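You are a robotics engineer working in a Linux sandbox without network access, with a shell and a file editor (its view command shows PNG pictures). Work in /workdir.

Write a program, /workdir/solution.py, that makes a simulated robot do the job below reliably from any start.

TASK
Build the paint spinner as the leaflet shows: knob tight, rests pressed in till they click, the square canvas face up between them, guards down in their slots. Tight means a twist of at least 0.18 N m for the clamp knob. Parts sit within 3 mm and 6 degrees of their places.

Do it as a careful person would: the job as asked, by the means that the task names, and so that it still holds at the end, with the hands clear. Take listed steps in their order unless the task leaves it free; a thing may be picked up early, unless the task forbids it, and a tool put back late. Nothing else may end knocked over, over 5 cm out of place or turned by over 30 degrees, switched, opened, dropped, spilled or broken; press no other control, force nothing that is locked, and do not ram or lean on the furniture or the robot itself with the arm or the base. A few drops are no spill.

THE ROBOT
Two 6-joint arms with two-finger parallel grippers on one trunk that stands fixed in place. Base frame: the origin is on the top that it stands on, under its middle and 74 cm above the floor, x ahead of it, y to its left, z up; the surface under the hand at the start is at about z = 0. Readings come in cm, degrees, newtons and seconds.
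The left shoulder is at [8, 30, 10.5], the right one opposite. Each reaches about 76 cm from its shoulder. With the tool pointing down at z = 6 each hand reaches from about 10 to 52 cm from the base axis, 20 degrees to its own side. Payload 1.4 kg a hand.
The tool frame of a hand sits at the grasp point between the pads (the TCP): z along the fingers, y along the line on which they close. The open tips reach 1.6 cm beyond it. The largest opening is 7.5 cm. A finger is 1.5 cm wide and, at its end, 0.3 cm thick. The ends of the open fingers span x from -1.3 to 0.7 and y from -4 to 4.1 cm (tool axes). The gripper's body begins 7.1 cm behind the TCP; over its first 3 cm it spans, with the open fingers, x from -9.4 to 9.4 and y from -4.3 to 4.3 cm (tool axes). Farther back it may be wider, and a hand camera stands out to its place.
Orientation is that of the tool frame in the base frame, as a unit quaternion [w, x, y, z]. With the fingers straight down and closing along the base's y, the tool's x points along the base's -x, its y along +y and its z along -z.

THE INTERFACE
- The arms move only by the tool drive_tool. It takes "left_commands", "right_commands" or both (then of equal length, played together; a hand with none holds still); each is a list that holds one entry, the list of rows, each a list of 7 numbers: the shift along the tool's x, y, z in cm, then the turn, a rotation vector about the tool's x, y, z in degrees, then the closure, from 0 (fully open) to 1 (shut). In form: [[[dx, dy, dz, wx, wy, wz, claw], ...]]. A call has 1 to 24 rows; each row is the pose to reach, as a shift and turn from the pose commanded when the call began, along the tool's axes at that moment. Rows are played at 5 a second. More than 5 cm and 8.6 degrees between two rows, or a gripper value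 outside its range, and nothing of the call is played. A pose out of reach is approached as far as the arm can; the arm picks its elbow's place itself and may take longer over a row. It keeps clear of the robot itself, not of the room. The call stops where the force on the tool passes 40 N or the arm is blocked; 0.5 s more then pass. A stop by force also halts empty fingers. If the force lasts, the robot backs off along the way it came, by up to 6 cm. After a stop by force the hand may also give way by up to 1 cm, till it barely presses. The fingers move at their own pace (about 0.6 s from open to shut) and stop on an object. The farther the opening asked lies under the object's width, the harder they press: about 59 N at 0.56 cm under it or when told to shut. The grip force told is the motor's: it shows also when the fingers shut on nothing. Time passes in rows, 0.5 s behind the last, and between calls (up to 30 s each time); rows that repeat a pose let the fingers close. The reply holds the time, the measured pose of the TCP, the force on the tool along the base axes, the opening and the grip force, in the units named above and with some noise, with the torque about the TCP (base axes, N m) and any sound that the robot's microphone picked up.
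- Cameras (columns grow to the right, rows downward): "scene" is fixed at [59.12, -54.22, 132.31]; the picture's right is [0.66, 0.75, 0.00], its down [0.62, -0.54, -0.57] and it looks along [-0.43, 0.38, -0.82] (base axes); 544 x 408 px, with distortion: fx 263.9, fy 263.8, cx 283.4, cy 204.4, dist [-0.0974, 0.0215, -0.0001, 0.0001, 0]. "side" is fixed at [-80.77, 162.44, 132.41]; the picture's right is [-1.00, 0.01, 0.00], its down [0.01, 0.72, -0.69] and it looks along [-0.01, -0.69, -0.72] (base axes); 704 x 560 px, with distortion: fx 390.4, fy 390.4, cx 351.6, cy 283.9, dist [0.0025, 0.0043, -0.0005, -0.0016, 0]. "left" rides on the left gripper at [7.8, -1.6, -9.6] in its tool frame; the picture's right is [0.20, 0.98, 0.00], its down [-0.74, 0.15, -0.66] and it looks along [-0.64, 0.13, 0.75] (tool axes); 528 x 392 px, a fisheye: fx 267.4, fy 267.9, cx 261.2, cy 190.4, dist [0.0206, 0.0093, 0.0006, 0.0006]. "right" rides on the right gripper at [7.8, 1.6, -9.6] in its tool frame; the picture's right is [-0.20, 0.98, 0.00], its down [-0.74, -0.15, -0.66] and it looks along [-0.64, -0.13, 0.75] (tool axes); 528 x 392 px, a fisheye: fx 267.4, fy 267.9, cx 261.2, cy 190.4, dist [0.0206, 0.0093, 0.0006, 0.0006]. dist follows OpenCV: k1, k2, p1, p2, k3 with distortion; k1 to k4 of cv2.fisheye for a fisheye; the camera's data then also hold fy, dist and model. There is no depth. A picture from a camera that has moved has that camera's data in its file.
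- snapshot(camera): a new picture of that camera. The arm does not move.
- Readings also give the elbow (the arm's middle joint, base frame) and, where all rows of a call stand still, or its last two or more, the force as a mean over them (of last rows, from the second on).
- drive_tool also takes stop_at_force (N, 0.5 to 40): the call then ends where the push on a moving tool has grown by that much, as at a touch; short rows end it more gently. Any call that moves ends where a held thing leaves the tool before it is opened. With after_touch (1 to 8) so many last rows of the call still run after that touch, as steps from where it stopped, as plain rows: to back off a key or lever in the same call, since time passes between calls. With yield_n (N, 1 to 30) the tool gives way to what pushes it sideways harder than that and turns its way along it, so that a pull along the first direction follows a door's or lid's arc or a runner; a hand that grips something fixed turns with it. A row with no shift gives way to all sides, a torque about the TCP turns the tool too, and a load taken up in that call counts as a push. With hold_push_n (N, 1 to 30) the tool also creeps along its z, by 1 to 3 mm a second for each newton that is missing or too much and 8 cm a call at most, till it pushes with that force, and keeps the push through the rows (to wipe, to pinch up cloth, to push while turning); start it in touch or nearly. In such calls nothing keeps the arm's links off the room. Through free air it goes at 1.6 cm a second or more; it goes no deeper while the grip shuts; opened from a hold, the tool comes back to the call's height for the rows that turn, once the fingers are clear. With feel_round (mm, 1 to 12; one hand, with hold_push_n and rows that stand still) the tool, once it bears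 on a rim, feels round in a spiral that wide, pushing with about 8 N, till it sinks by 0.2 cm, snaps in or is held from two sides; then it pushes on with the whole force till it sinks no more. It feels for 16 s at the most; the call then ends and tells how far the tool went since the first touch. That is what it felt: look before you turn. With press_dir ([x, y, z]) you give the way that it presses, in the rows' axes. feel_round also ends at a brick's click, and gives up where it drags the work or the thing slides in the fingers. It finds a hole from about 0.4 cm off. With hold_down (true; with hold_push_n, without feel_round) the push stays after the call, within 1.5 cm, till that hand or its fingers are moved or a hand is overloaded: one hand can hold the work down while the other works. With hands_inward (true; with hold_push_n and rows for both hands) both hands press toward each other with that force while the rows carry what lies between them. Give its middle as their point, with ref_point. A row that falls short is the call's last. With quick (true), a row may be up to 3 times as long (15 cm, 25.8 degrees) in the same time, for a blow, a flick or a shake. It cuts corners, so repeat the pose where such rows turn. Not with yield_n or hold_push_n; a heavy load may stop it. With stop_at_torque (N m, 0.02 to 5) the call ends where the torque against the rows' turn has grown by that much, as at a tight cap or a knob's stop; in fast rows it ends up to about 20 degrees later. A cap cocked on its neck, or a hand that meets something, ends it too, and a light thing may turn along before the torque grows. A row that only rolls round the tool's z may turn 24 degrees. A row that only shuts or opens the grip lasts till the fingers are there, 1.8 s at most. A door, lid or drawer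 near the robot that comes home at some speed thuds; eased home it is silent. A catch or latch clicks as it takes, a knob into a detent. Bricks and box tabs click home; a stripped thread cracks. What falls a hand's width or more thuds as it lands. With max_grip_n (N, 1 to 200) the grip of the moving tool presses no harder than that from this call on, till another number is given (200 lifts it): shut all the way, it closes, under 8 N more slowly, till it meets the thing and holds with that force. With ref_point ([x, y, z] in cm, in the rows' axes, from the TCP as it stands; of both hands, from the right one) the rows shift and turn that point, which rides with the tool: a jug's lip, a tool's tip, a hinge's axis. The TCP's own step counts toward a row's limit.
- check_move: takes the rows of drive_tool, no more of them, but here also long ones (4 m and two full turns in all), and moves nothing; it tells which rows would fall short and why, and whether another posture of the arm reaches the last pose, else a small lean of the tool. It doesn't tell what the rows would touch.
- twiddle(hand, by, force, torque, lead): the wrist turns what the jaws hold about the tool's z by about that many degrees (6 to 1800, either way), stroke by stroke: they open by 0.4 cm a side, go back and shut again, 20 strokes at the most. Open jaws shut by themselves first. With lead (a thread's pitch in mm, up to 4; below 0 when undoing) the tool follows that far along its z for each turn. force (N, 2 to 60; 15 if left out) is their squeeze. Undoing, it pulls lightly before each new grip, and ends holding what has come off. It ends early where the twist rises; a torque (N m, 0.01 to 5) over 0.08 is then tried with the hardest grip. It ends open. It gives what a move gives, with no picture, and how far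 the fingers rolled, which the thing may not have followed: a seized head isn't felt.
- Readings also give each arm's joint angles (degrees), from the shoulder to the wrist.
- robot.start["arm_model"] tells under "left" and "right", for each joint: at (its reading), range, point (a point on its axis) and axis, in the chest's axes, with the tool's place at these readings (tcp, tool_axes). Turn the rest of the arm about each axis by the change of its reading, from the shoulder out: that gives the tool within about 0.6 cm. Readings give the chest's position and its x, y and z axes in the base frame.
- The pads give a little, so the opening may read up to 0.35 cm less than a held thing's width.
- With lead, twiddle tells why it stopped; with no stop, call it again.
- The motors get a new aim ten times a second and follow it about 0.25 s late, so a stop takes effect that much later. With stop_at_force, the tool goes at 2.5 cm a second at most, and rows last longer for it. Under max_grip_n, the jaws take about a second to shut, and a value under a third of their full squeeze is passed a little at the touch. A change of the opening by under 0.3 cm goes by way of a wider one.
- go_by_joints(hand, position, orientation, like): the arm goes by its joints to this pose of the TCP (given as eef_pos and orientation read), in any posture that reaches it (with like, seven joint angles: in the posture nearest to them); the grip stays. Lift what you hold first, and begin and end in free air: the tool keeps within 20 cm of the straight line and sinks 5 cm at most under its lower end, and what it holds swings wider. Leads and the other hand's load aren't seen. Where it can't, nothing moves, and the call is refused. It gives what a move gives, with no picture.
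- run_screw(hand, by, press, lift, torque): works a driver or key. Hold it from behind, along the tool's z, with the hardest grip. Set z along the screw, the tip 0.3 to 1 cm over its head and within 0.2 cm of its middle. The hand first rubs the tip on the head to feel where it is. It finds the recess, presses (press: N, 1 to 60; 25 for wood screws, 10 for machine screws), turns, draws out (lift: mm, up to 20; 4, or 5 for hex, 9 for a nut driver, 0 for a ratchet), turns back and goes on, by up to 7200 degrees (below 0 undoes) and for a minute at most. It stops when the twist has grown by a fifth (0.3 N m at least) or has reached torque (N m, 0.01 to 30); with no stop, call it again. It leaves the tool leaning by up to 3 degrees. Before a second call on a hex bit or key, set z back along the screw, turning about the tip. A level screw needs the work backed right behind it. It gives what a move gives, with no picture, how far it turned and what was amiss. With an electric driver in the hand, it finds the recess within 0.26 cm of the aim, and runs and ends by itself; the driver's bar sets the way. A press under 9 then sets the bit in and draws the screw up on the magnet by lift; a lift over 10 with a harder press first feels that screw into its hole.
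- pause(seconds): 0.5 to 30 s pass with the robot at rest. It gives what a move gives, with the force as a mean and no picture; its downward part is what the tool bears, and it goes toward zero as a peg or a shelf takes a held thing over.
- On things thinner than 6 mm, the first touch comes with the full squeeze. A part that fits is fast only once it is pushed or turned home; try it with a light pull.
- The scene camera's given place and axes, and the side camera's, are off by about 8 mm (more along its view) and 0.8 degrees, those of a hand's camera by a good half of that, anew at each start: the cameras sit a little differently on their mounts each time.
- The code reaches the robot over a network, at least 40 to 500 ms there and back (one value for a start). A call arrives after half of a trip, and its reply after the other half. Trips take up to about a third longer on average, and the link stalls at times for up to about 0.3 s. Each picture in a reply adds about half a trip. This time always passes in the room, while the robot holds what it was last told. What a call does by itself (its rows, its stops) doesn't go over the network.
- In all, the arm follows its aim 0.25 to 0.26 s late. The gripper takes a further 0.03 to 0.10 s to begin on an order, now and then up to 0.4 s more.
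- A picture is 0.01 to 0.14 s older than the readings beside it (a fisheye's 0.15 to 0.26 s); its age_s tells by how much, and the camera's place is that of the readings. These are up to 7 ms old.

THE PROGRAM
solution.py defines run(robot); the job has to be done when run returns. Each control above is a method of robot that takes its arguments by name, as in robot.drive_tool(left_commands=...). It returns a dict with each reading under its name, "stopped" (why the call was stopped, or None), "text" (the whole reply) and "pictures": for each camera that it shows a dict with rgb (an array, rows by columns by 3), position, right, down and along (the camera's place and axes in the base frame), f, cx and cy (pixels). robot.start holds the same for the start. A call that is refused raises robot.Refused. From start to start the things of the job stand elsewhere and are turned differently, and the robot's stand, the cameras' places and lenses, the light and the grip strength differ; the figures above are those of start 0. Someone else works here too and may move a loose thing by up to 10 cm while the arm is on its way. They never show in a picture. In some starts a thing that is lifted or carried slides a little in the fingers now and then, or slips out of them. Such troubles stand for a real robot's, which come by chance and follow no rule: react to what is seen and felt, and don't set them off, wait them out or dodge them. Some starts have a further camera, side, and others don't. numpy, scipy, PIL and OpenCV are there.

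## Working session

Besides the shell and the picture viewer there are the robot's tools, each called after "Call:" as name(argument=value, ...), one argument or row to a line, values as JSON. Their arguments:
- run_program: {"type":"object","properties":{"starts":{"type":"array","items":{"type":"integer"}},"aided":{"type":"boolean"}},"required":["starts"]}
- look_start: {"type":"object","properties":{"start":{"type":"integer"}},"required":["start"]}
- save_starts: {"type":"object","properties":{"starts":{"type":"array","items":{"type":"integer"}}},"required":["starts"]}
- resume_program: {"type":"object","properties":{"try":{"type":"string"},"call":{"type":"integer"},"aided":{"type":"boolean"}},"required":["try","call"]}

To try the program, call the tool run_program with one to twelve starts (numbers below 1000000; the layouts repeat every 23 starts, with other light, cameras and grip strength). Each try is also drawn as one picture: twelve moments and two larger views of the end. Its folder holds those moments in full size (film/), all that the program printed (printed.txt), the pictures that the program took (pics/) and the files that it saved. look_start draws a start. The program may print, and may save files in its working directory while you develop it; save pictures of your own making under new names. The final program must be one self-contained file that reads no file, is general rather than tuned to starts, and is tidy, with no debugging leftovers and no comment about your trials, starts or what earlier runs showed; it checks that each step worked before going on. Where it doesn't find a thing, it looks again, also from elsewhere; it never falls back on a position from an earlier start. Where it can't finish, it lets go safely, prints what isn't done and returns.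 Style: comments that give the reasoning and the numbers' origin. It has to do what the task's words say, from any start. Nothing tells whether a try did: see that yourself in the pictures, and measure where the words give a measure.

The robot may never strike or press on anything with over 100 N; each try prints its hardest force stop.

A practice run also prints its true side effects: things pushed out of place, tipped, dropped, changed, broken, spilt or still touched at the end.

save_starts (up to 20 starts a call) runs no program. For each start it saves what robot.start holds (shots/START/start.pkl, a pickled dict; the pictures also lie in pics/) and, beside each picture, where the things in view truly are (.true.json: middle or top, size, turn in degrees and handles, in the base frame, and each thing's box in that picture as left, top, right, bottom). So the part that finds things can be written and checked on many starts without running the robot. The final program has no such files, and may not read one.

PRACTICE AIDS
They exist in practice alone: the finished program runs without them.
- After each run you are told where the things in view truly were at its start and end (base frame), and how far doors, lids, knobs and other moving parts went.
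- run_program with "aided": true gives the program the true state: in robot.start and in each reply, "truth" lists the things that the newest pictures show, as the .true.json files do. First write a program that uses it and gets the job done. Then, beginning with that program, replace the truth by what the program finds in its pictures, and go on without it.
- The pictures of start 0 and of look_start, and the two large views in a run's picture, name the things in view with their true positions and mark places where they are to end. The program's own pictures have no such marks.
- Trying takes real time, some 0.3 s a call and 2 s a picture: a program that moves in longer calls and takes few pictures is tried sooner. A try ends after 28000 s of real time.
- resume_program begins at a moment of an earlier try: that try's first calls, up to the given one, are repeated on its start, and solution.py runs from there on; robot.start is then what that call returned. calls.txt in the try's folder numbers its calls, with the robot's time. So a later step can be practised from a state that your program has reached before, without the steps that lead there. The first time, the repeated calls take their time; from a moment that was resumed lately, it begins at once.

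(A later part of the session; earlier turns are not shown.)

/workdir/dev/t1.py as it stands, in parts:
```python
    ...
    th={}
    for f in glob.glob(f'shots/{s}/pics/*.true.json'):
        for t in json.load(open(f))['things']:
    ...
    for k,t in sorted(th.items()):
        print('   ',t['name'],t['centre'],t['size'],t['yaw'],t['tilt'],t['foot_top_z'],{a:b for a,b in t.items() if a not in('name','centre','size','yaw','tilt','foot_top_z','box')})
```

```bash
cd /workdir; cat > dev/t2.py <<'E'
import pickle,json,glob,numpy as np,cv2,sys
def sh(s,c,k=2):
    d=pickle.load(open(f'shots/{s}/start.pkl','rb'))
    im=d['pictures'][c]['rgb'][:,:,::-1]
    return cv2.resize(im,None,fx=k,fy=k,interpolation=cv2.INTER_CUBIC)
cv2.imwrite('dev/a.png',sh(3,'scene',3))
cv2.imwrite('dev/b.png',sh(3,'right',3))
cv2.imwrite('dev/c.png',sh(1,'scene',3))
E
python3 dev/t2.py; sed -n 70,500p dev/t1.txt | grep -v -e 'splash' -e 'rest' | awk '{ $NF=""; print }' | sed -e 's/\[[0-9.]*, [0-9.]*, [0-9.]*\] \(-\?[0-9.]*\) \([0-9]*\) /yaw \1 t\2 /' | cut -c1-90 | head -120
```

```text
ball bearing [20.6, -21.7, 0.4] yaw 133.0 t0 [0.0, 0.8] 
ball bearing [52.0, -41.6, 0.4] yaw -70.0 t0 [0.0, 0.8] 
black spinner arm [8.3, 12.4, 0.6] yaw 83.0 t0 [0.0, 1.2] 
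brass spacer [29.4, -48.6, 0.7] yaw 75.0 t0 [0.0, 1.4] 
clamp knob [35.4, -41.1, 2.2] yaw 86.0 t0 [1.2, 3.1] 
orange spinner arm [15.0, -11.5, 0.6] yaw -160.0 t0 [0.0, 1.2] 
spinner base [39.9, -9.5, 3.8] yaw -92.0 t0 [0.0, 7.5] 
spinner hub [22.0, -48.2, 3.1] yaw -83.0 t0 [0.0, 6.2] 
square canvas [45.3, -31.5, 4.2] yaw -89.0 t0 [3.3, 5.1] 
--- 5 [39.98, 29.71, 13.68] [39.97, -29.71, 13.06] [0.01, 0.01, 10.5] ['scene', 'right', '
ball bearing [31.5, -19.5, 1.6] yaw 34.0 t0 [1.2, 2.0] 
ball bearing [39.2, -38.2, 0.4] yaw 53.0 t0 [0.0, 0.8] 
black spinner arm [14.0, 24.8, 0.6] yaw -86.0 t0 [0.0, 1.2] 
brass spacer [18.8, 9.6, 0.7] yaw 170.0 t0 [0.0, 1.4] 
clamp knob [37.5, -31.6, 2.2] yaw -76.0 t0 [1.2, 3.1] 
orange spinner arm [14.1, -3.5, 0.6] yaw 32.0 t0 [0.0, 1.2] 
spinner base [38.4, 0.1, 3.8] yaw -90.0 t0 [0.0, 7.5] 
spinner hub [14.9, -14.1, 3.1] yaw -91.0 t0 [0.0, 6.2] 
square canvas [44.4, -21.5, 4.2] yaw -85.0 t0 [3.3, 5.1] 
--- 6 [39.96, 29.68, 12.51] [40.0, -29.65, 10.8] [0.01, -0.01, 10.5] ['scene', 'right', 'l
ball bearing [33.3, -44.9, 0.4] yaw -82.0 t0 [0.0, 0.8] 
black spinner arm [12.3, 10.2, 0.6] yaw -70.0 t0 [0.0, 1.2] 
clamp knob [35.8, -35.6, 2.2] yaw -45.0 t0 [1.2, 3.1] 
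guard stand [35.7, 20.7, 2.0] yaw -89.0 t0 [0.0, 4.0] 
orange spinner arm [12.2, -8.4, 0.6] yaw -175.0 t0 [0.0, 1.2] 
spinner base [39.5, -3.9, 3.8] yaw -92.0 t0 [0.0, 7.5] 
spinner hub [36.1, -24.9, 4.3] yaw -121.0 t0 [1.2, 7.4] 
square canvas [46.8, -28.5, 4.2] yaw -90.0 t0 [3.3, 5.1] 
--- 7 [39.94, 29.65, 11.65] [15.73, -53.7, 13.11] [-0.01, 0.0, 10.49] ['scene', 'right', '
ball bearing [20.0, -15.6, 0.4] yaw 5.0 t0 [0.0, 0.8] 
black spinner arm [22.2, 7.3, 0.6] yaw 62.0 t0 [0.0, 1.2] 
brass spacer [28.2, -41.2, 1.9] yaw -172.0 t0 [1.2, 2.6] 
clamp knob [33.6, -53.8, 2.2] yaw 79.0 t0 [1.2, 3.1] 
orange spinner arm [10.9, -12.7, 0.6] yaw -118.0 t0 [0.0, 1.2] 
short divider [41.5, 28.8, 0.5] yaw -90.0 t0 [0.0, 1.0] 
spinner base [39.6, -20.1, 3.8] yaw -87.0 t0 [0.0, 7.5] 
spinner hub [12.5, -42.0, 3.1] yaw 99.0 t0 [0.0, 6.2] 
square canvas [45.4, -48.7, 4.2] yaw -103.0 t0 [3.3, 5.1] 
--- 8 [30.79, 29.63, 12.97] [39.94, -29.7, 13.08] [-0.01, -0.02, 10.47] ['scene', 'right',
ball bearing [14.5, -16.3, 0.4] yaw -83.0 t0 [0.0, 0.8] 
ball bearing [19.0, -10.7, 1.2] yaw -8.0 t45 [-0.1, 2.5] 
black spinner arm [13.1, 1.1, 0.6] yaw -92.0 t0 [0.0, 1.2] 
brass spacer [32.7, -44.4, 0.7] yaw 52.0 t0 [0.0, 1.4] 
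clamp knob [35.3, -39.8, 2.2] yaw 90.0 t0 [1.2, 3.1] 
orange spinner arm [20.9, -13.0, 0.6] yaw -89.0 t0 [0.0, 1.2] 
spinner base [40.1, -9.7, 3.8] yaw -92.0 t0 [0.0, 7.5] 
spinner hub [36.0, -27.8, 4.3] yaw 26.0 t0 [1.2, 7.4] 
square canvas [46.9, -35.8, 4.2] yaw -92.0 t0 [3.3, 5.1] 
--- 9 [30.84, 29.67, 13.86] [39.99, -29.65, 13.08] [0.01, -0.01, 10.5] ['scene', 'right', 
ball bearing [18.9, -39.7, 0.4] yaw -168.0 t0 [0.0, 0.8] 
ball bearing [19.5, 1.2, 0.4] yaw 10.0 t0 [0.0, 0.8] 
black spinner arm [15.1, 11.8, 0.6] yaw -140.0 t0 [0.0, 1.2] 
brass spacer [43.3, -34.1, 0.7] yaw -20.0 t0 [0.0, 1.4] 
clamp knob [40.3, -30.0, 1.6] yaw -84.0 t90 [-0.3, 3.5] 
orange spinner arm [13.8, -15.3, 0.6] yaw -111.0 t0 [0.0, 1.2] 
spinner base [39.0, 1.2, 3.8] yaw -93.0 t0 [0.0, 7.5] 
spinner hub [35.6, -22.3, 4.3] yaw 89.0 t0 [1.2, 7.4] 
square canvas [47.1, -22.8, 4.2] yaw -91.0 t0 [3.3, 5.1] 
--- 10 [38.0, 40.95, 13.28] [39.91, -29.66, 13.25] [0.0, -0.0, 10.49] ['scene', 'right', '
ball bearing [20.1, -10.8, 0.4] yaw -48.0 t0 [0.0, 0.8] 
ball bearing [52.6, -31.6, 0.4] yaw -8.0 t0 [0.0, 0.8] 
black spinner arm [15.1, 12.2, 0.6] yaw -82.0 t0 [0.0, 1.2] 
brass spacer [21.0, 11.8, 0.7] yaw -9.0 t0 [0.0, 1.4] 
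clamp knob [36.1, -30.5, 2.2] yaw 102.0 t0 [1.2, 3.1] 
orange spinner arm [21.9, 2.4, 0.6] yaw -86.0 t0 [0.0, 1.2] 
spinner base [39.5, 1.0, 3.8] yaw -90.0 t0 [0.0, 7.5] 
spinner hub [13.6, -16.4, 3.1] yaw -81.0 t0 [0.0, 6.2] 
square canvas [47.1, -21.3, 4.2] yaw -89.0 t0 [3.3, 5.1] 
--- 11 [39.99, 29.72, 13.45] [39.91, -29.67, 13.07] [-0.01, 0.0, 10.5] ['scene', 'right', 
ball bearing [11.5, -42.0, 0.4] yaw 18.0 t0 [0.0, 0.8] 
ball bearing [18.5, -21.8, 0.4] yaw -26.0 t0 [0.0, 0.8] 
black spinner arm [22.2, -12.5, 0.6] yaw -90.0 t0 [0.0, 1.2] 
brass spacer [12.4, -54.8, 0.7] yaw -157.0 t0 [0.0, 1.4] 
clamp knob [37.0, -58.7, 2.2] yaw 97.0 t0 [1.2, 3.1] 
orange spinner arm [15.9, -23.1, 0.6] yaw 108.0 t0 [0.0, 1.2] 
spinner base [38.5, -27.7, 3.8] yaw -91.0 t0 [0.0, 7.5] 
spinner hub [34.4, -69.1, 3.1] yaw 38.0 t0 [0.0, 6.2] 
square canvas [46.8, -53.5, 4.2] yaw -90.0 t0 [3.3, 5.1] 
--- 12 [39.91, 29.72, 12.85] [39.94, -29.68, 13.07] [0.01, -0.0, 10.49] ['scene', 'right',
ball bearing [6.4, -16.4, 0.4] yaw 64.0 t0 [0.0, 0.8] 
ball bearing [14.0, 10.4, 1.2] yaw 26.0 t51 [-0.2, 2.7] 
black spinner arm [53.5, 30.8, 0.6] yaw -159.0 t0 [0.0, 1.2] 
brass spacer [14.4, -10.5, 0.7] yaw -176.0 t0 [0.0, 1.4] 
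clamp knob [35.3, -29.8, 2.2] yaw 90.0 t0 [1.2, 3.1] 
orange spinner arm [14.2, 8.6, 0.6] yaw -163.0 t0 [0.0, 1.2] 
spinner base [39.7, 0.1, 3.8] yaw -93.0 t0 [0.0, 7.5] 
spinner hub [29.3, -36.6, 3.1] yaw 111.0 t0 [0.0, 6.2] 
square canvas [46.4, -23.8, 4.2] yaw -87.0 t0 [3.3, 5.1] 
--- 13 [39.97, 29.68, 13.03] [39.95, -29.71, 13.08] [0.01, -0.01, 10.5] ['scene', 'right',
black spinner arm [13.0, -11.4, 0.6] yaw 179.0 t0 [0.0, 1.2] 
brass spacer [32.9, -36.6, 0.8] yaw -73.0 t90 [-0.3, 2.0] 
clamp knob [33.4, -53.0, 2.2] yaw 171.0 t0 [1.2, 3.1] 
orange spinner arm [18.9, -24.4, 0.6] yaw -95.0 t0 [0.0, 1.2] 
short divider [41.5, 28.8, 0.5] yaw -90.0 t0 [0.0, 1.0] 
spinner base [39.5, -19.0, 3.8] yaw -90.0 t0 [0.0, 7.5] 
spinner hub [24.4, -42.6, 4.3] yaw 98.0 t0 [1.2, 7.4] 
square canvas [45.2, -44.7, 4.2] yaw -71.0 t0 [3.3, 5.1] 
--- 14 [39.92, 29.63, 13.52] [39.93, -29.68, 13.09] [-0.0, -0.01, 10.49] ['scene', 'right'
ball bearing [9.6, -48.6, 0.4] yaw 86.0 t0 [0.0, 0.8] 
ball bearing [35.8, -48.9, 1.6] yaw 118.0 t0 [1.2, 2.0] 
black spinner arm [20.5, -20.3, 0.6] yaw 90.0 t0 [0.0, 1.2] 
brass spacer [15.1, -45.7, 0.7] yaw -150.0 t0 [0.0, 1.4] 
clamp knob [33.5, -63.2, 2.2] yaw 90.0 t0 [1.2, 3.1] 
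orange spinner arm [9.7, -12.6, 0.6] yaw 119.0 t0 [0.0, 1.2] 
spinner base [38.7, -27.9, 3.8] yaw -91.0 t0 [0.0, 7.5] 
spinner hub [47.6, -63.7, 3.1] yaw 0.0 t0 [0.0, 6.2] 
square canvas [46.1, -52.1, 4.2] yaw -90.0 t0 [3.3, 5.1] 
--- 15 [40.0, 29.6, 13.05] [39.95, -29.65, 13.05] [-0.01, 0.02, 10.5] ['scene', 'right', '
ball bearing [15.9, -32.9, 0.4] yaw -32.0 t0 [0.0, 0.8] 
ball bearing [48.1, -49.9, 0.4] yaw 96.0 t0 [0.0, 0.8] 
black spinner arm [10.1, -14.2, 0.6] yaw -141.0 t0 [0.0, 1.2] 
brass spacer [15.8, -14.9, 0.7] yaw 55.0 t0 [0.0, 1.4] 
clamp knob [35.7, -39.8, 2.2] yaw 86.0 t0 [1.2, 3.1] 
orange spinner arm [22.2, -13.0, 0.6] yaw -90.0 t0 [0.0, 1.2] 
spinner base [39.5, -9.0, 3.8] yaw -90.0 t0 [0.0, 7.5] 
spinner hub [23.0, -13.9, 4.3] yaw -172.0 t0 [1.2, 7.4] 
square canvas [46.8, -33.5, 4.2] yaw -90.0 t0 [3.3, 5.1] 
--- 16 [39.98, 29.66, 11.19] [39.92, -29.7, 13.09] [0.0, 0.02, 10.51] ['scene', 'right', '
ball bearing [15.7, -47.2, 0.4] yaw -125.0 t0 [0.0, 0.8] 
ball bearing [32.0, -72.9, 0.4] yaw 87.0 t0 [0.0, 0.8] 
```

View /workdir/dev/a.png

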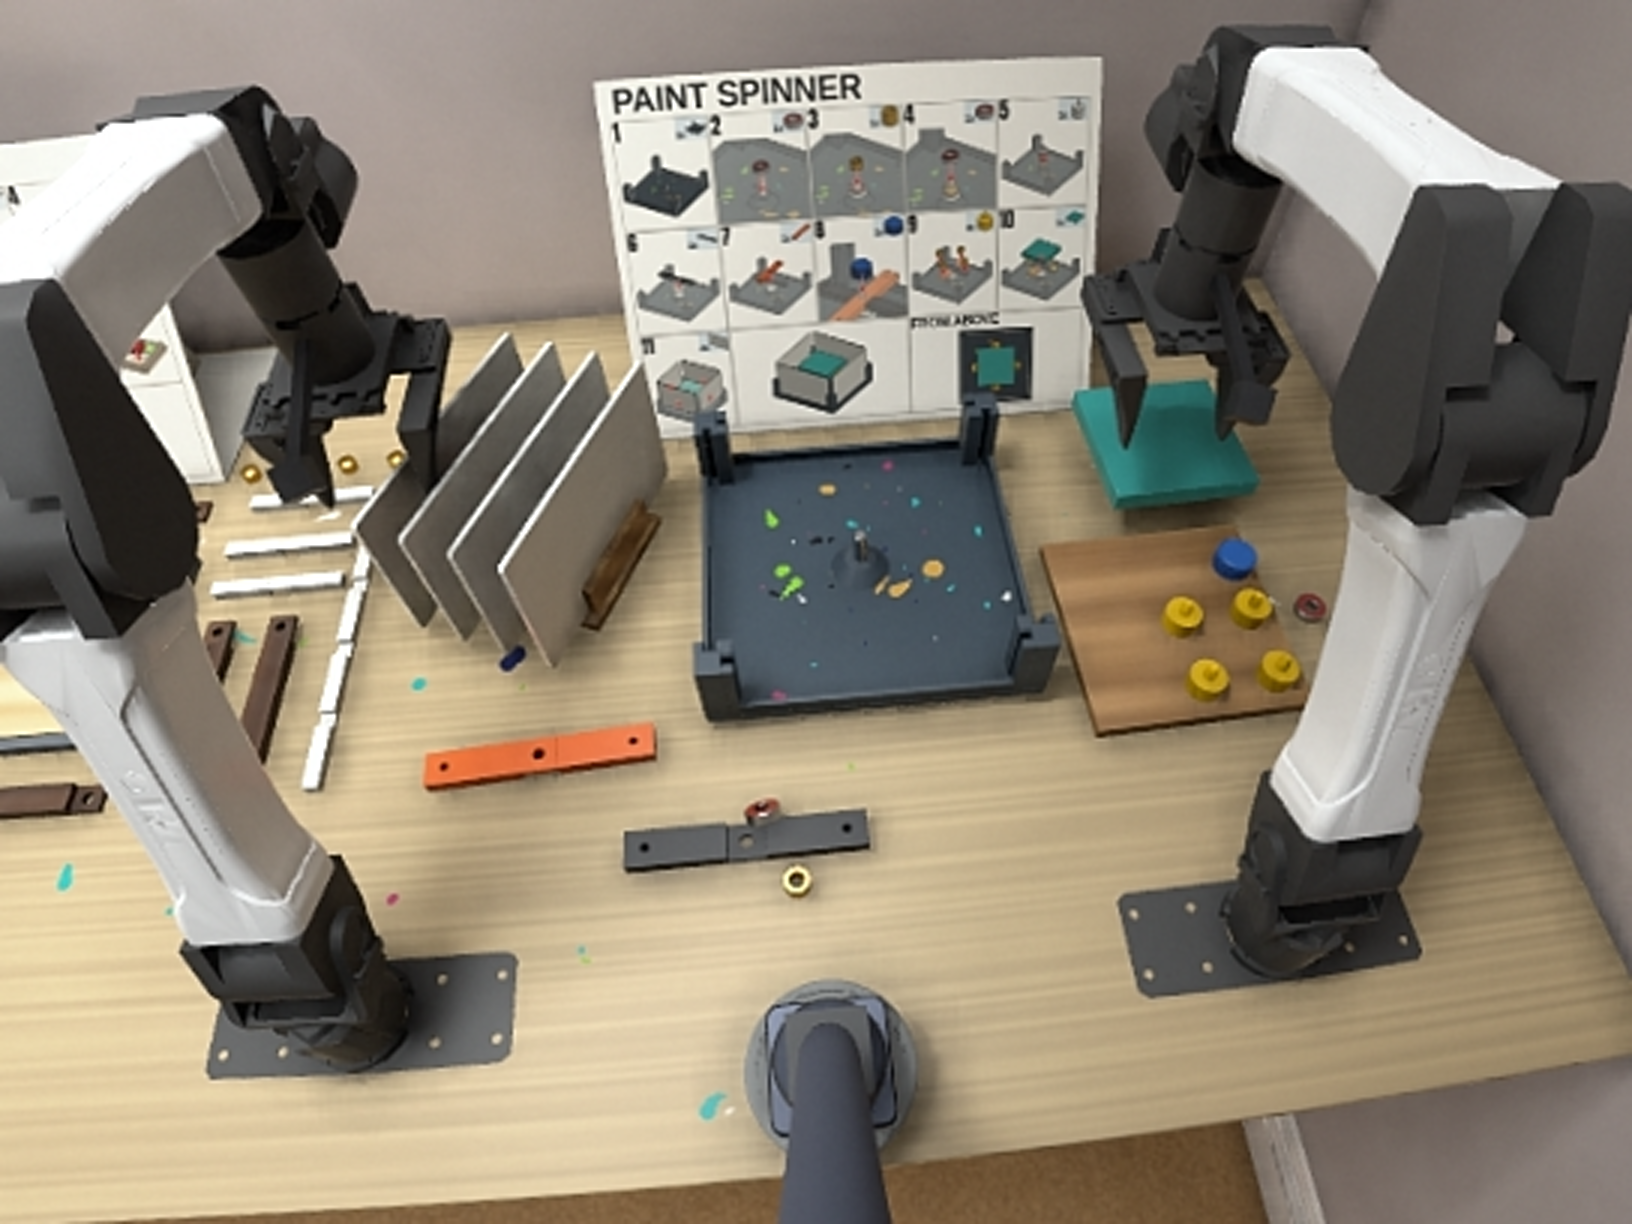

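View /workdir/dev/b.png

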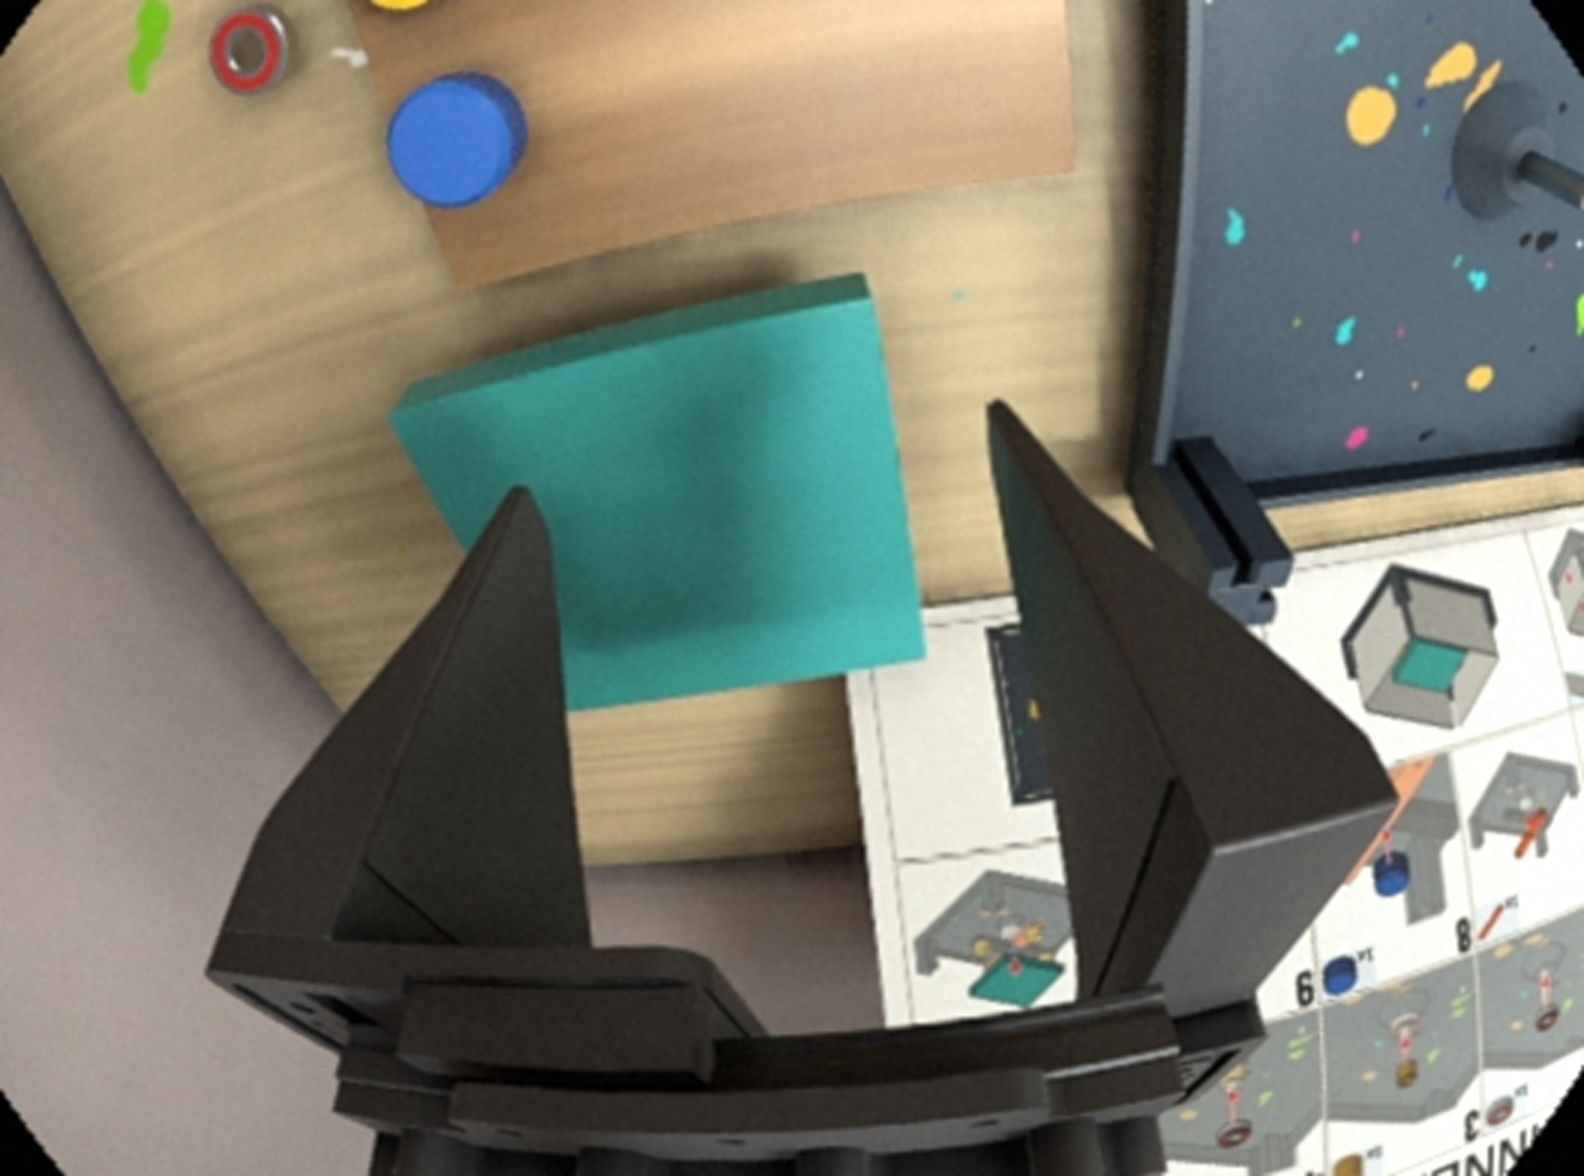

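```bash
cd /workdir; python3 -c "import matplotlib; print(matplotlib.__version__)"; pip list 2>/dev/null | head -50; which gcc g++ cc; cat > dev/t3.py <<'E'
import pickle,json,glob,numpy as np,cv2
col={'spinner base':(110,80,60),'ball bearing':(0,0,255),'brass spacer':(0,160,200),'spinner hub':(150,150,150),'black spinner arm':(0,0,0),'orange spinner arm':(0,120,255),'square canvas':(170,190,0),'splash guard':(120,120,120),'clamp knob':(255,60,0),'canvas rest':(0,220,230)}
def truth(s):
    th={}
    for f in glob.glob(f'shots/{s}/pics/*.true.json'):
        for t in json.load(open(f))['things']:
            th[(t['name'],tuple(t['centre']))]=t
    return list(th.values())
K=3.4
ims=[]
for s in range(24):
    im=np.full((int(64*K),int(118*K),3),255,np.uint8)
    P=lambda x,y:(int((42-y)*K),int((62-x)*K))
    if s<23:
      for y in(30,-30): cv2.circle(im,P(6,y),int(4*K),(0,0,0),1)
      for t in truth(s):
        c=col.get(t['name'],(255,0,255)); x,y,z=t['centre']; a=np.radians(t['yaw']); sx,sy,_=t['size']
        u=np.array([np.cos(a),np.sin(a)]);v=np.array([-u[1],u[0]])
        pts=[P(*(np.array([x,y])+i*u*sx/2+j*v*sy/2)) for i,j in((1,1),(1,-1),(-1,-1),(-1,1))]
        if sx<5: cv2.circle(im,P(x,y),int(sx/2*K+.5),c,-1)
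        else: cv2.polylines(im,[np.array(pts)],True,c,2)
        if t['tilt']>3: cv2.putText(im,str(t['tilt']),P(x,y-2),0,.45,(255,0,255),1); print(s,t['name'],t['centre'],t['yaw'],t['tilt'],t['foot_top_z'])
        elif t['name'] in('ball bearing','brass spacer','spinner hub','black spinner arm','orange spinner arm') and t['foot_top_z'][0]>.1: print('   raised',s,t['name'],t['centre'],t['foot_top_z'])
        elif t['name']=='clamp knob' and t['foot_top_z'][0]<1.1: print('   low',s,t['name'],t['centre'],t['foot_top_z'])
        elif t['name'] not in col: print('     other',s,t['name'],t['centre'],t['size'],t['yaw'])
      cv2.putText(im,str(s),(5,20),0,.7,(0,0,0),2)
    cv2.rectangle(im,(0,0),(im.shape[1]-1,im.shape[0]-1),(0,0,0),1)
    ims.append(im)
cv2.imwrite('dev/a.png',np.vstack([np.hstack(ims[i:i+4]) for i in range(0,24,4)]))
E
python3 dev/t3.py
```

```text
   raised 1 ball bearing [31.1, -38.3, 1.6] [1.2, 2.0]
1 brass spacer [20.5, -22.7, 0.8] -91.0 90 [-0.3, 2.0]
2 clamp knob [39.1, -60.5, 1.7] 128.0 36 [-0.4, 3.8]
3 ball bearing [17.3, 3.3, 1.2] -94.0 46 [-0.3, 2.7]
4 splash guard [37.3, 23.5, 7.5] 20.0 4 [1.0, 14.0]
4 splash guard [40.3, 15.4, 7.5] 20.0 4 [1.0, 14.0]
   raised 5 ball bearing [31.5, -19.5, 1.6] [1.2, 2.0]
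   raised 6 spinner hub [36.1, -24.9, 4.3] [1.2, 7.4]
     other 6 guard stand [35.7, 20.7, 2.0] [15.0, 12.0, 4.0] -89.0
   raised 7 brass spacer [28.2, -41.2, 1.9] [1.2, 2.6]
     other 7 short divider [41.5, 28.8, 0.5] [11.5, 1.2, 1.0] -90.0
8 ball bearing [19.0, -10.7, 1.2] -8.0 45 [-0.1, 2.5]
   raised 8 spinner hub [36.0, -27.8, 4.3] [1.2, 7.4]
   raised 9 spinner hub [35.6, -22.3, 4.3] [1.2, 7.4]
9 clamp knob [40.3, -30.0, 1.6] -84.0 90 [-0.3, 3.5]
12 ball bearing [14.0, 10.4, 1.2] 26.0 51 [-0.2, 2.7]
13 brass spacer [32.9, -36.6, 0.8] -73.0 90 [-0.3, 2.0]
   raised 13 spinner hub [24.4, -42.6, 4.3] [1.2, 7.4]
     other 13 short divider [41.5, 28.8, 0.5] [11.5, 1.2, 1.0] -90.0
   raised 14 ball bearing [35.8, -48.9, 1.6] [1.2, 2.0]
   raised 15 spinner hub [23.0, -13.9, 4.3] [1.2, 7.4]
   raised 17 ball bearing [36.9, -33.5, 1.6] [1.2, 2.0]
   raised 17 spinner hub [21.1, -9.4, 4.3] [1.2, 7.4]
   raised 18 ball bearing [21.4, -22.6, 1.6] [1.2, 2.0]
   low 18 clamp knob [37.0, -44.5, 1.0] [0.0, 1.9]
   raised 20 ball bearing [20.3, 3.9, 1.6] [1.2, 2.0]
   raised 20 spinner hub [22.0, -16.2, 4.3] [1.2, 7.4]
   low 22 clamp knob [39.3, -40.7, 1.0] [0.0, 1.9]Traceback (most recent call last):
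  File "<string>", line 1, in <module>
    import matplotlib; print(matplotlib.__version__)
    ^^^^^^^^^^^^^^^^^
ModuleNotFoundError: No module named 'matplotlib'
which: no gcc in (/usr/local/sbin:/usr/local/bin:/usr/sbin:/usr/bin:/sbin:/bin)
which: no g++ in (/usr/local/sbin:/usr/local/bin:/usr/sbin:/usr/bin:/sbin:/bin)
which: no cc in (/usr/local/sbin:/usr/local/bin:/usr/sbin:/usr/bin:/sbin:/bin)
```

View /workdir/dev/a.png

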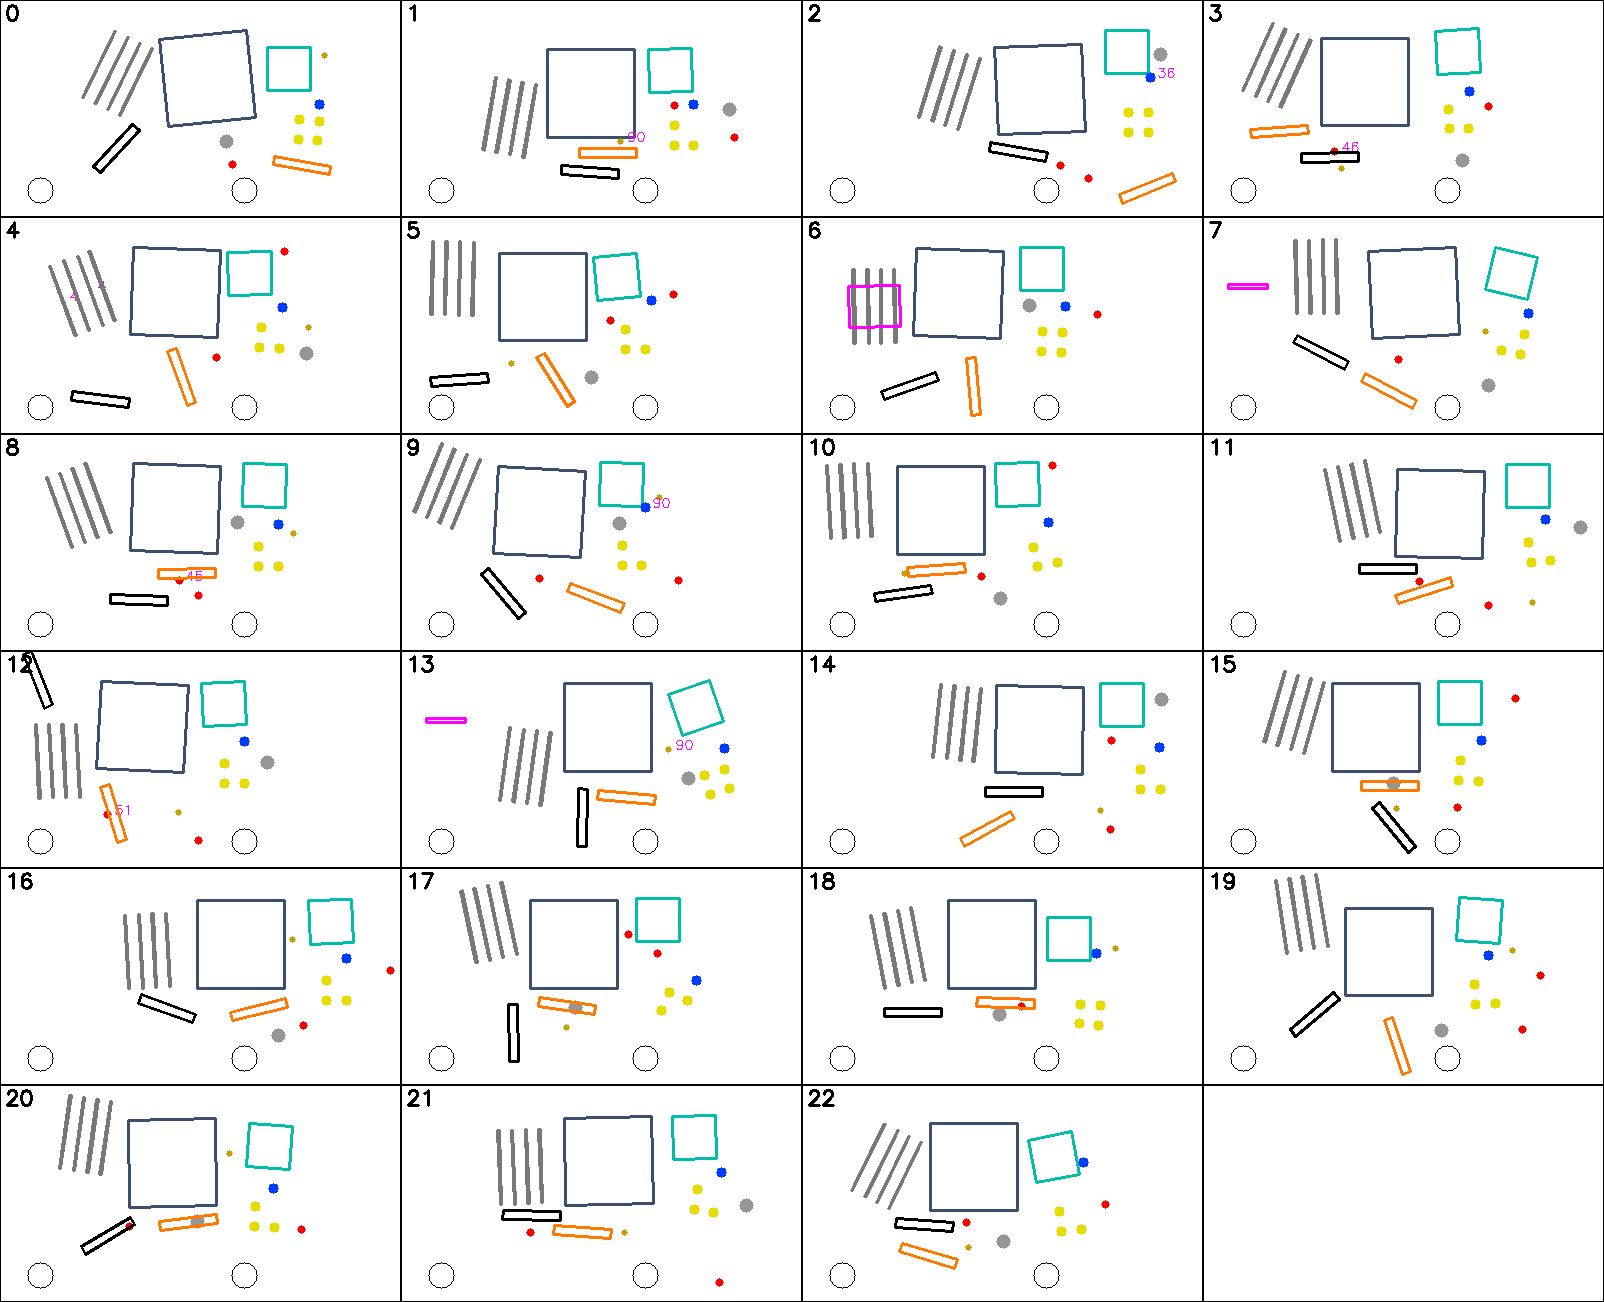

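```bash
cd /workdir; cat > solution.py <<'E'
import time, pickle, numpy as np
from scipy.spatial.transform import Rotation as Rot
def Rq(q): return Rot.from_quat([q[1],q[2],q[3],q[0]]).as_matrix()
def qR(R):
    q=Rot.from_matrix(R).as_quat(); return [q[3],q[0],q[1],q[2]]
DOWN=np.diag([-1.,1,-1])
def orient(yaw,lean=0,az=None):
    az=yaw if az is None else az
    ax=np.array([np.sin(np.radians(az)),-np.cos(np.radians(az)),0])
    return Rot.from_rotvec(ax*np.radians(lean)).as_matrix()@Rot.from_euler('z',yaw,degrees=True).as_matrix()@DOWN
def run(robot):
    log=[]
    def call(n,**k):
        t=time.time()
        try: r=getattr(robot,n)(**k)
        except robot.Refused as e:
            print('REFUSED',n,e); return None
        print('==',n,round(time.time()-t,2),list(r.get('pictures',{})),[a for a in r if a not in robot.start])
        log.append((n,k,r)); return r
    print(robot.start.keys()); print(robot.start.get('truth')[:2] if isinstance(robot.start.get('truth'),list) else robot.start.get('truth'))
    r=call('drive_tool',right_commands=[[[0,0,-1,0,0,0,0],[0,0,-2,0,0,0,0]]]); print(r['text'])
    r=call('check_move',right_commands=[[[0,0,-1,0,0,0,0],[0,0,-12,0,0,0,0]]]); print(r['text'])
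    r=call('snapshot',camera='right'); print(r['text'])
    for p,R in [((36,-15,28),orient(20,50)),((42,-12,30),orient(20,45)),((44,-5,22),orient(20,45)),((44,-12,22),orient(0,45)),((44,2,26),orient(20,45)),((40,-8,16),orient(20,10)),((40,-6,10),orient(20,0))]:
        r=call('go_by_joints',hand='right',position=list(p),orientation=qR(R))
        if r: print(p,r['text'] if len(log)<5 else (r['time'],r['right_eef_pos'],r['right_joint angles']))
        r=call('snapshot',camera='right')
    r=call('pause',seconds=0.5); print(r['text'])
    pickle.dump(log,open('log.pkl','wb'))
E
```

```text
(no output)
```

Call:
run_program(
  starts=[3],
  aided=true,
)

```text
start 3: the program ran to its end; ended at 13 s after 18 calls; force stops 0; side effects: none; picture: runs/003_start3/film.png
truly, at the start (base frame, cm): spinner base middle [37.9, -5.6, 3.8], turned -90.0 degrees; ball bearing middle [17.3, 3.3, 1.2], turned -94.0 degrees; ball bearing middle [30.7, -42.1, 0.4], turned 88.0 degrees; brass spacer middle [12.3, 1.3, 0.7], turned 29.0 degrees; spinner hub middle [14.8, -34.3, 3.1], turned 111.0 degrees; black spinner arm middle [15.6, 4.6, 0.6], turned 91.0 degrees; orange spinner arm middle [23.3, 19.5, 0.6], turned -86.0 degrees; square canvas middle [46.8, -33.0, 4.2], turned -87.0 degrees; splash guard middle [45.2, 25.8, 7.5], turned -24.0 degrees; splash guard middle [43.6, 22.1, 7.5], turned -24.0 degrees; splash guard middle [42.0, 18.4, 7.5], turned -24.0 degrees; splash guard middle [40.4, 14.8, 7.5], turned -24.0 degrees; clamp knob middle [35.0, -36.3, 2.2], turned -24.0 degrees; canvas rest middle [24.1, -30.4, 2.2], turned 92.0 degrees; canvas rest middle [29.9, -30.2, 2.2], turned 92.0 degrees; canvas rest middle [24.3, -36.2, 2.2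], turned 92.0 degrees
truly, at the end (base frame, cm): spinner base middle [37.9, -5.6, 3.8], turned -90.0 degrees; ball bearing middle [17.3, 3.3, 1.2], turned -94.0 degrees; ball bearing middle [30.7, -42.1, 0.4], turned 88.0 degrees; brass spacer middle [12.3, 1.3, 0.7], turned 29.0 degrees; spinner hub middle [14.8, -34.3, 3.1], turned 111.0 degrees; black spinner arm middle [15.6, 4.6, 0.6], turned 91.0 degrees; orange spinner arm middle [23.3, 19.5, 0.6], turned -86.0 degrees; square canvas middle [46.8, -33.0, 4.2], turned -87.0 degrees; splash guard middle [45.2, 25.8, 7.5], turned -24.0 degrees; splash guard middle [43.6, 22.1, 7.5], turned -24.0 degrees; splash guard middle [42.0, 18.4, 7.5], turned -24.0 degrees; splash guard middle [40.4, 14.8, 7.5], turned -24.0 degrees; clamp knob middle [35.0, -36.3, 2.2], turned -24.0 degrees; canvas rest middle [24.1, -30.4, 2.2], turned 92.0 degrees; canvas rest middle [29.9, -30.2, 2.2], turned 92.0 degrees; canvas rest middle [24.3, -36.2, 2.2], turned 92.0 degrees
ientation: [0.004, 0.003, 1.0, -0.002]
left_wrist_force: [0.3, -0.3, 0.0]
left_wrist_torque: [-0.02, -0.03, -0.02]
left_grip_width: 7.5
left_gripper_force: 0.0
left_joint angles: [0.3, 24.9, 0.0, 73.0, 81.7, 89.8, 0.0]
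left_elbow: [19.1, 29.88, 34.49]
right_eef_pos: [35.36, -15.13, 27.49]
right_orientation: [0.399, -0.168, 0.898, 0.072]
right_wrist_force: [1.3, 1.0, 1.2]
right_wrist_torque: [-0.04, 0.04, 0.03]
right_grip_width: 7.5
right_gripper_force: 0.1
right_joint angles: [29.3, -14.6, 0.0, 92.9, 54.1, 96.3, 5.4]
right_elbow: [2.0, -32.3, 36.1]
chest position: [-0.01, -0.0, 10.48]
chest axes: [[1.0, -0.0001, 0.0], [0.0001, 1.0, 0.0], [0.0, 0.0, 1.0]]
head pan, tilt: [-5.1, 56.3]
== snapshot 0.91 ['right'] ['taken']
== go_by_joints 0.68 [] []
(42, -12, 30) (4.5, [42.41, -11.84, 30.4], [28.5, 6.4, 0.0, 65.3, 62.0, 96.5, 5.7])
== snapshot 0.7 ['right'] ['taken']
== go_by_joints 0.56 [] []
(44, -5, 22) (5.8, [43.19, -5.39, 21.64], [36.4, 11.8, 0.0, 78.1, 48.5, 100.6, 10.9])
== snapshot 0.94 ['right'] ['taken']
== go_by_joints 0.54 [] []
(44, -12, 22) (7.2, [44.18, -11.45, 22.07], [31.6, 7.0, 0.0, 83.6, 48.1, 110.1, 21.6])
== snapshot 0.71 ['right'] ['taken']
== go_by_joints 0.64 [] []
(44, 2, 26) (8.9, [44.29, 2.2, 26.38], [44.2, 28.7, 0.0, 44.9, 62.6, 107.2, 18.5])
== snapshot 0.71 ['right'] ['taken']
== go_by_joints 0.6 [] []
(40, -8, 16) (10.2, [41.12, -7.84, 16.21], [32.6, 33.7, 0.0, 51.1, 82.7, 94.3, 13.4])
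== snapshot 0.74 ['right'] ['taken']
== go_by_joints 0.56 [] []
(40, -6, 10) (11.6, [40.18, -6.19, 10.05], [33.7, 45.4, 0.0, 46.7, 86.9, 90.5, 13.1])
== snapshot 0.91 ['right'] ['taken']
== pause 0.57 [] ['left_mean force', 'right_mean force']
time: 13.1
left_eef_pos: [39.99, 29.78, 12.99]
left_orientation: [0.004, 0.003, 1.0, -0.002]
left_wrist_force: [-0.3, -0.1, 0.0]
left_mean force: [-0.15, -0.07, -0.29]
left_wrist_torque: [0.01, 0.01, 0.01]
left_grip_width: 7.5
left_gripper_force: 0.0
left_joint angles: [0.3, 24.9, 0.0, 72.9, 81.7, 89.8, 0.0]
left_elbow: [19.11, 29.9, 34.42]
right_eef_pos: [40.1, -6.13, 10.06]
right_orientation: [0.009, -0.178, 0.984, 0.001]
right_wrist_force: [-2.9, -1.4, -0.4]
right_mean force: [-2.97, -2.18, -0.83]
right_wrist_torque: [-0.02, -0.01, 0.04]
right_grip_width: 7.5
right_gripper_force: 0.0
right_joint angles: [33.7, 45.4, 0.0, 46.7, 87.0, 90.4, 13.2]
right_elbow: [23.3, -18.4, 29.01]
chest position: [-0.01, -0.0, 10.48]
chest axes: [[1.0, 0.0, 0.0], [0.0, 1.0, 0.0], [0.0, 0.0, 1.0]]
head pan, tilt: [-5.1, 56.3]
```

```bash
cd /workdir; ls runs/003_start3 runs/003_start3/pics; head -c 5000 runs/003_start3/printed.txt | grep -v '^left_' ; cat runs/003_start3/calls.txt | head -8 | cut -c1-200
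```

```text
runs/003_start3:
calls.txt
film
film.png
log.pkl
pics
printed.txt
solution.py

runs/003_start3/pics:
000_left.json
000_left.png
000_right.json
000_right.png
000_scene.json
000_scene.png
000_side.json
000_side.png
003_right.json
003_right.png
005_right.json
005_right.png
007_right.json
007_right.png
010_right.json
010_right.png
012_right.json
012_right.png
014_right.json
014_right.png
016_right.json
016_right.png
019_right.json
019_right.png
dict_keys(['stopped', 'text', 'time', 'left_eef_pos', 'left_orientation', 'left_wrist_force', 'left_wrist_torque', 'left_grip_width', 'left_gripper_force', 'left_joint angles', 'left_elbow', 'right_eef_pos', 'right_orientation', 'right_wrist_force', 'right_wrist_torque', 'right_grip_width', 'right_gripper_force', 'right_joint angles', 'right_elbow', 'chest position', 'chest axes', 'head pan, tilt', 'truth', 'pictures', 'arm_model'])
[{'name': 'spinner base', 'centre': [37.9, -5.6, 3.8], 'size': [25.6, 25.6, 7.5], 'yaw': -90.0, 'tilt': 0, 'foot_top_z': [0.0, 7.5]}, {'name': 'ball bearing', 'centre': [17.3, 3.3, 1.2], 'size': [2.6, 2.6, 0.8], 'yaw': -94.0, 'tilt': 46, 'foot_top_z': [-0.3, 2.7]}]
== drive_tool 0.48 [] ["right joints allow a turn about the tool's z of"]
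time: 1.0
right_eef_pos: [40.13, -29.63, 15.03]
right_orientation: [0.01, 0.004, 1.0, 0.004]
right_wrist_force: [-4.5, 0.6, -1.3]
right_wrist_torque: [-0.01, -0.02, 0.0]
right_grip_width: 7.5
right_gripper_force: 0.0
right_joint angles: [0.3, 25.3, 0.0, 67.6, 85.9, 89.6, 0.7]
right_elbow: [19.3, -29.9, 34.4]
right joints allow a turn about the tool's z of: [120.0, -120.0]
chest position: [-0.01, -0.0, 10.48]
chest axes: [[1.0, 0.0, 0.0], [0.0, 1.0, 0.0], [0.0, 0.0, 1.0]]
head pan, tilt: [-5.1, 56.3]
== check_move 0.15 [] ['right hand would fall short']
right hand would fall short: row 1, 2 (row 1: joint 4 at its end (1 is at the shoulder); short by 0.5 cm and 0.0 degrees; no clear posture reaches the last pose from here; it does with the tool turned by [0.0, -30.0, 0.0] degrees about the base axes)
== snapshot 0.81 ['right'] ['taken']
taken
== go_by_joints 0.68 [] []
(36, -15, 28) time: 2.9
right_eef_pos: [35.36, -15.13, 27.49]
right_orientation: [0.399, -0.168, 0.898, 0.072]
right_wrist_force: [1.3, 1.0, 1.2]
right_wrist_torque: [-0.04, 0.04, 0.03]
right_grip_width: 7.5
right_gripper_force: 0.1
right_joint angles: [29.3, -14.6, 0.0, 92.9, 54.1, 96.3, 5.4]
right_elbow: [2.0, -32.3, 36.1]
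chest position: [-0.01, -0.0, 10.48]
chest axes: [[1.0, -0.0001, 0.0], [0.0001, 1.0, 0.0], [0.0, 0.0, 1.0]]
head pan, tilt: [-5.1, 56.3]
== snapshot 0.91 ['right'] ['taken']
== go_by_joints 0.68 [] []
(42, -12, 30) (4.5, [42.41, -11.84, 30.4], [28.5, 6.4, 0.0, 65.3, 62.0, 96.5, 5.7])
== snapshot 0.7 ['right'] ['taken']
== go_by_joints 0.56 [] []
(44, -5, 22) (5.8, [43.19, -5.39, 21.64], [36.4, 11.8, 0.0, 78.1, 48.5, 100.6, 10.9])
== snapshot 0.94 ['right'] ['taken']
== go_by_joints 0.54 [] []
(44, -12, 22) (7.2, [44.18, -11.45, 22.07], [31.6, 7.0, 0.0, 83.6, 48.1, 110.1, 21.6])
== snapshot 0.71 ['right'] ['taken']
== go_by_joints 0.64 [] []
(44, 2, 26) (8.9, [44.29, 2.2, 26.38], [44.2, 28.7, 0.0, 44.9, 62.6, 107.2, 18.5])
== snapshot 0.71 ['right'] ['taken']
== go_by_joints 0.6 [] []
(40, -8, 16) (10.2, [41.12, -7.84, 16.21], [32.6, 33.7, 0.0, 51.1, 82.7, 94.3, 13.4])
== snapshot 0.74 ['right'] ['taken']
== go_by_joints 0.56 [] []
(40, -6, 10) (11.6, [40.18, -6.19, 10.05], [33.7, 45.4, 0.0, 46.7, 86.9, 90.5, 13.1])
== snapshot 0.91 ['right'] ['taken']
== pause 0.57 [] ['left_mean force', 'right_mean force']
time: 13.1
right_eef_pos: [40.1, -6.13, 10.06]
right_orientation: [0.009, -0.178, 0.984, 0.001]
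right_wrist_force: [-2.9, -1.4, -0.4]
right_mean force: [-2.97, -2.18, -0.83]
right_wrist_torque: [-0.02, -0.01, 0.04]
right_grip_width: 7.5
right_gripper_force: 0.0
right_joint angles: [33.7, 45.4, 0.0, 46.7, 87.0, 90.4, 13.2]
right_elbow: [23.3, -18.4, 29.01]
chest position: [-0.01, -0.0, 10.48]
chest axes: [[1.0, 0.0, 0.0], [0.0, 1.0, 0.0], [0.0, 0.0, 1.0]]
head pan, tilt: [-5.1, 56.3]
1 1.0 s drive_tool
2 1.2 s check_move
3 1.4 s snapshot
4 2.9 s go_by_joints
5 3.1 s snapshot
6 4.5 s go_by_joints
7 4.7 s snapshot
8 5.8 s go_by_joints
```

```bash
cd /workdir; python3 - <<'E'
import cv2,numpy as np
ims=[cv2.imread(f'runs/003_start3/pics/{n:03d}_right.png')[::-1,::-1] for n in (5,7,10,12,14,16,19,3)]
cv2.imwrite('dev/a.png',np.vstack([np.hstack(ims[:3]),np.hstack(ims[4:7])]))
E
```

```text
(no output)
```

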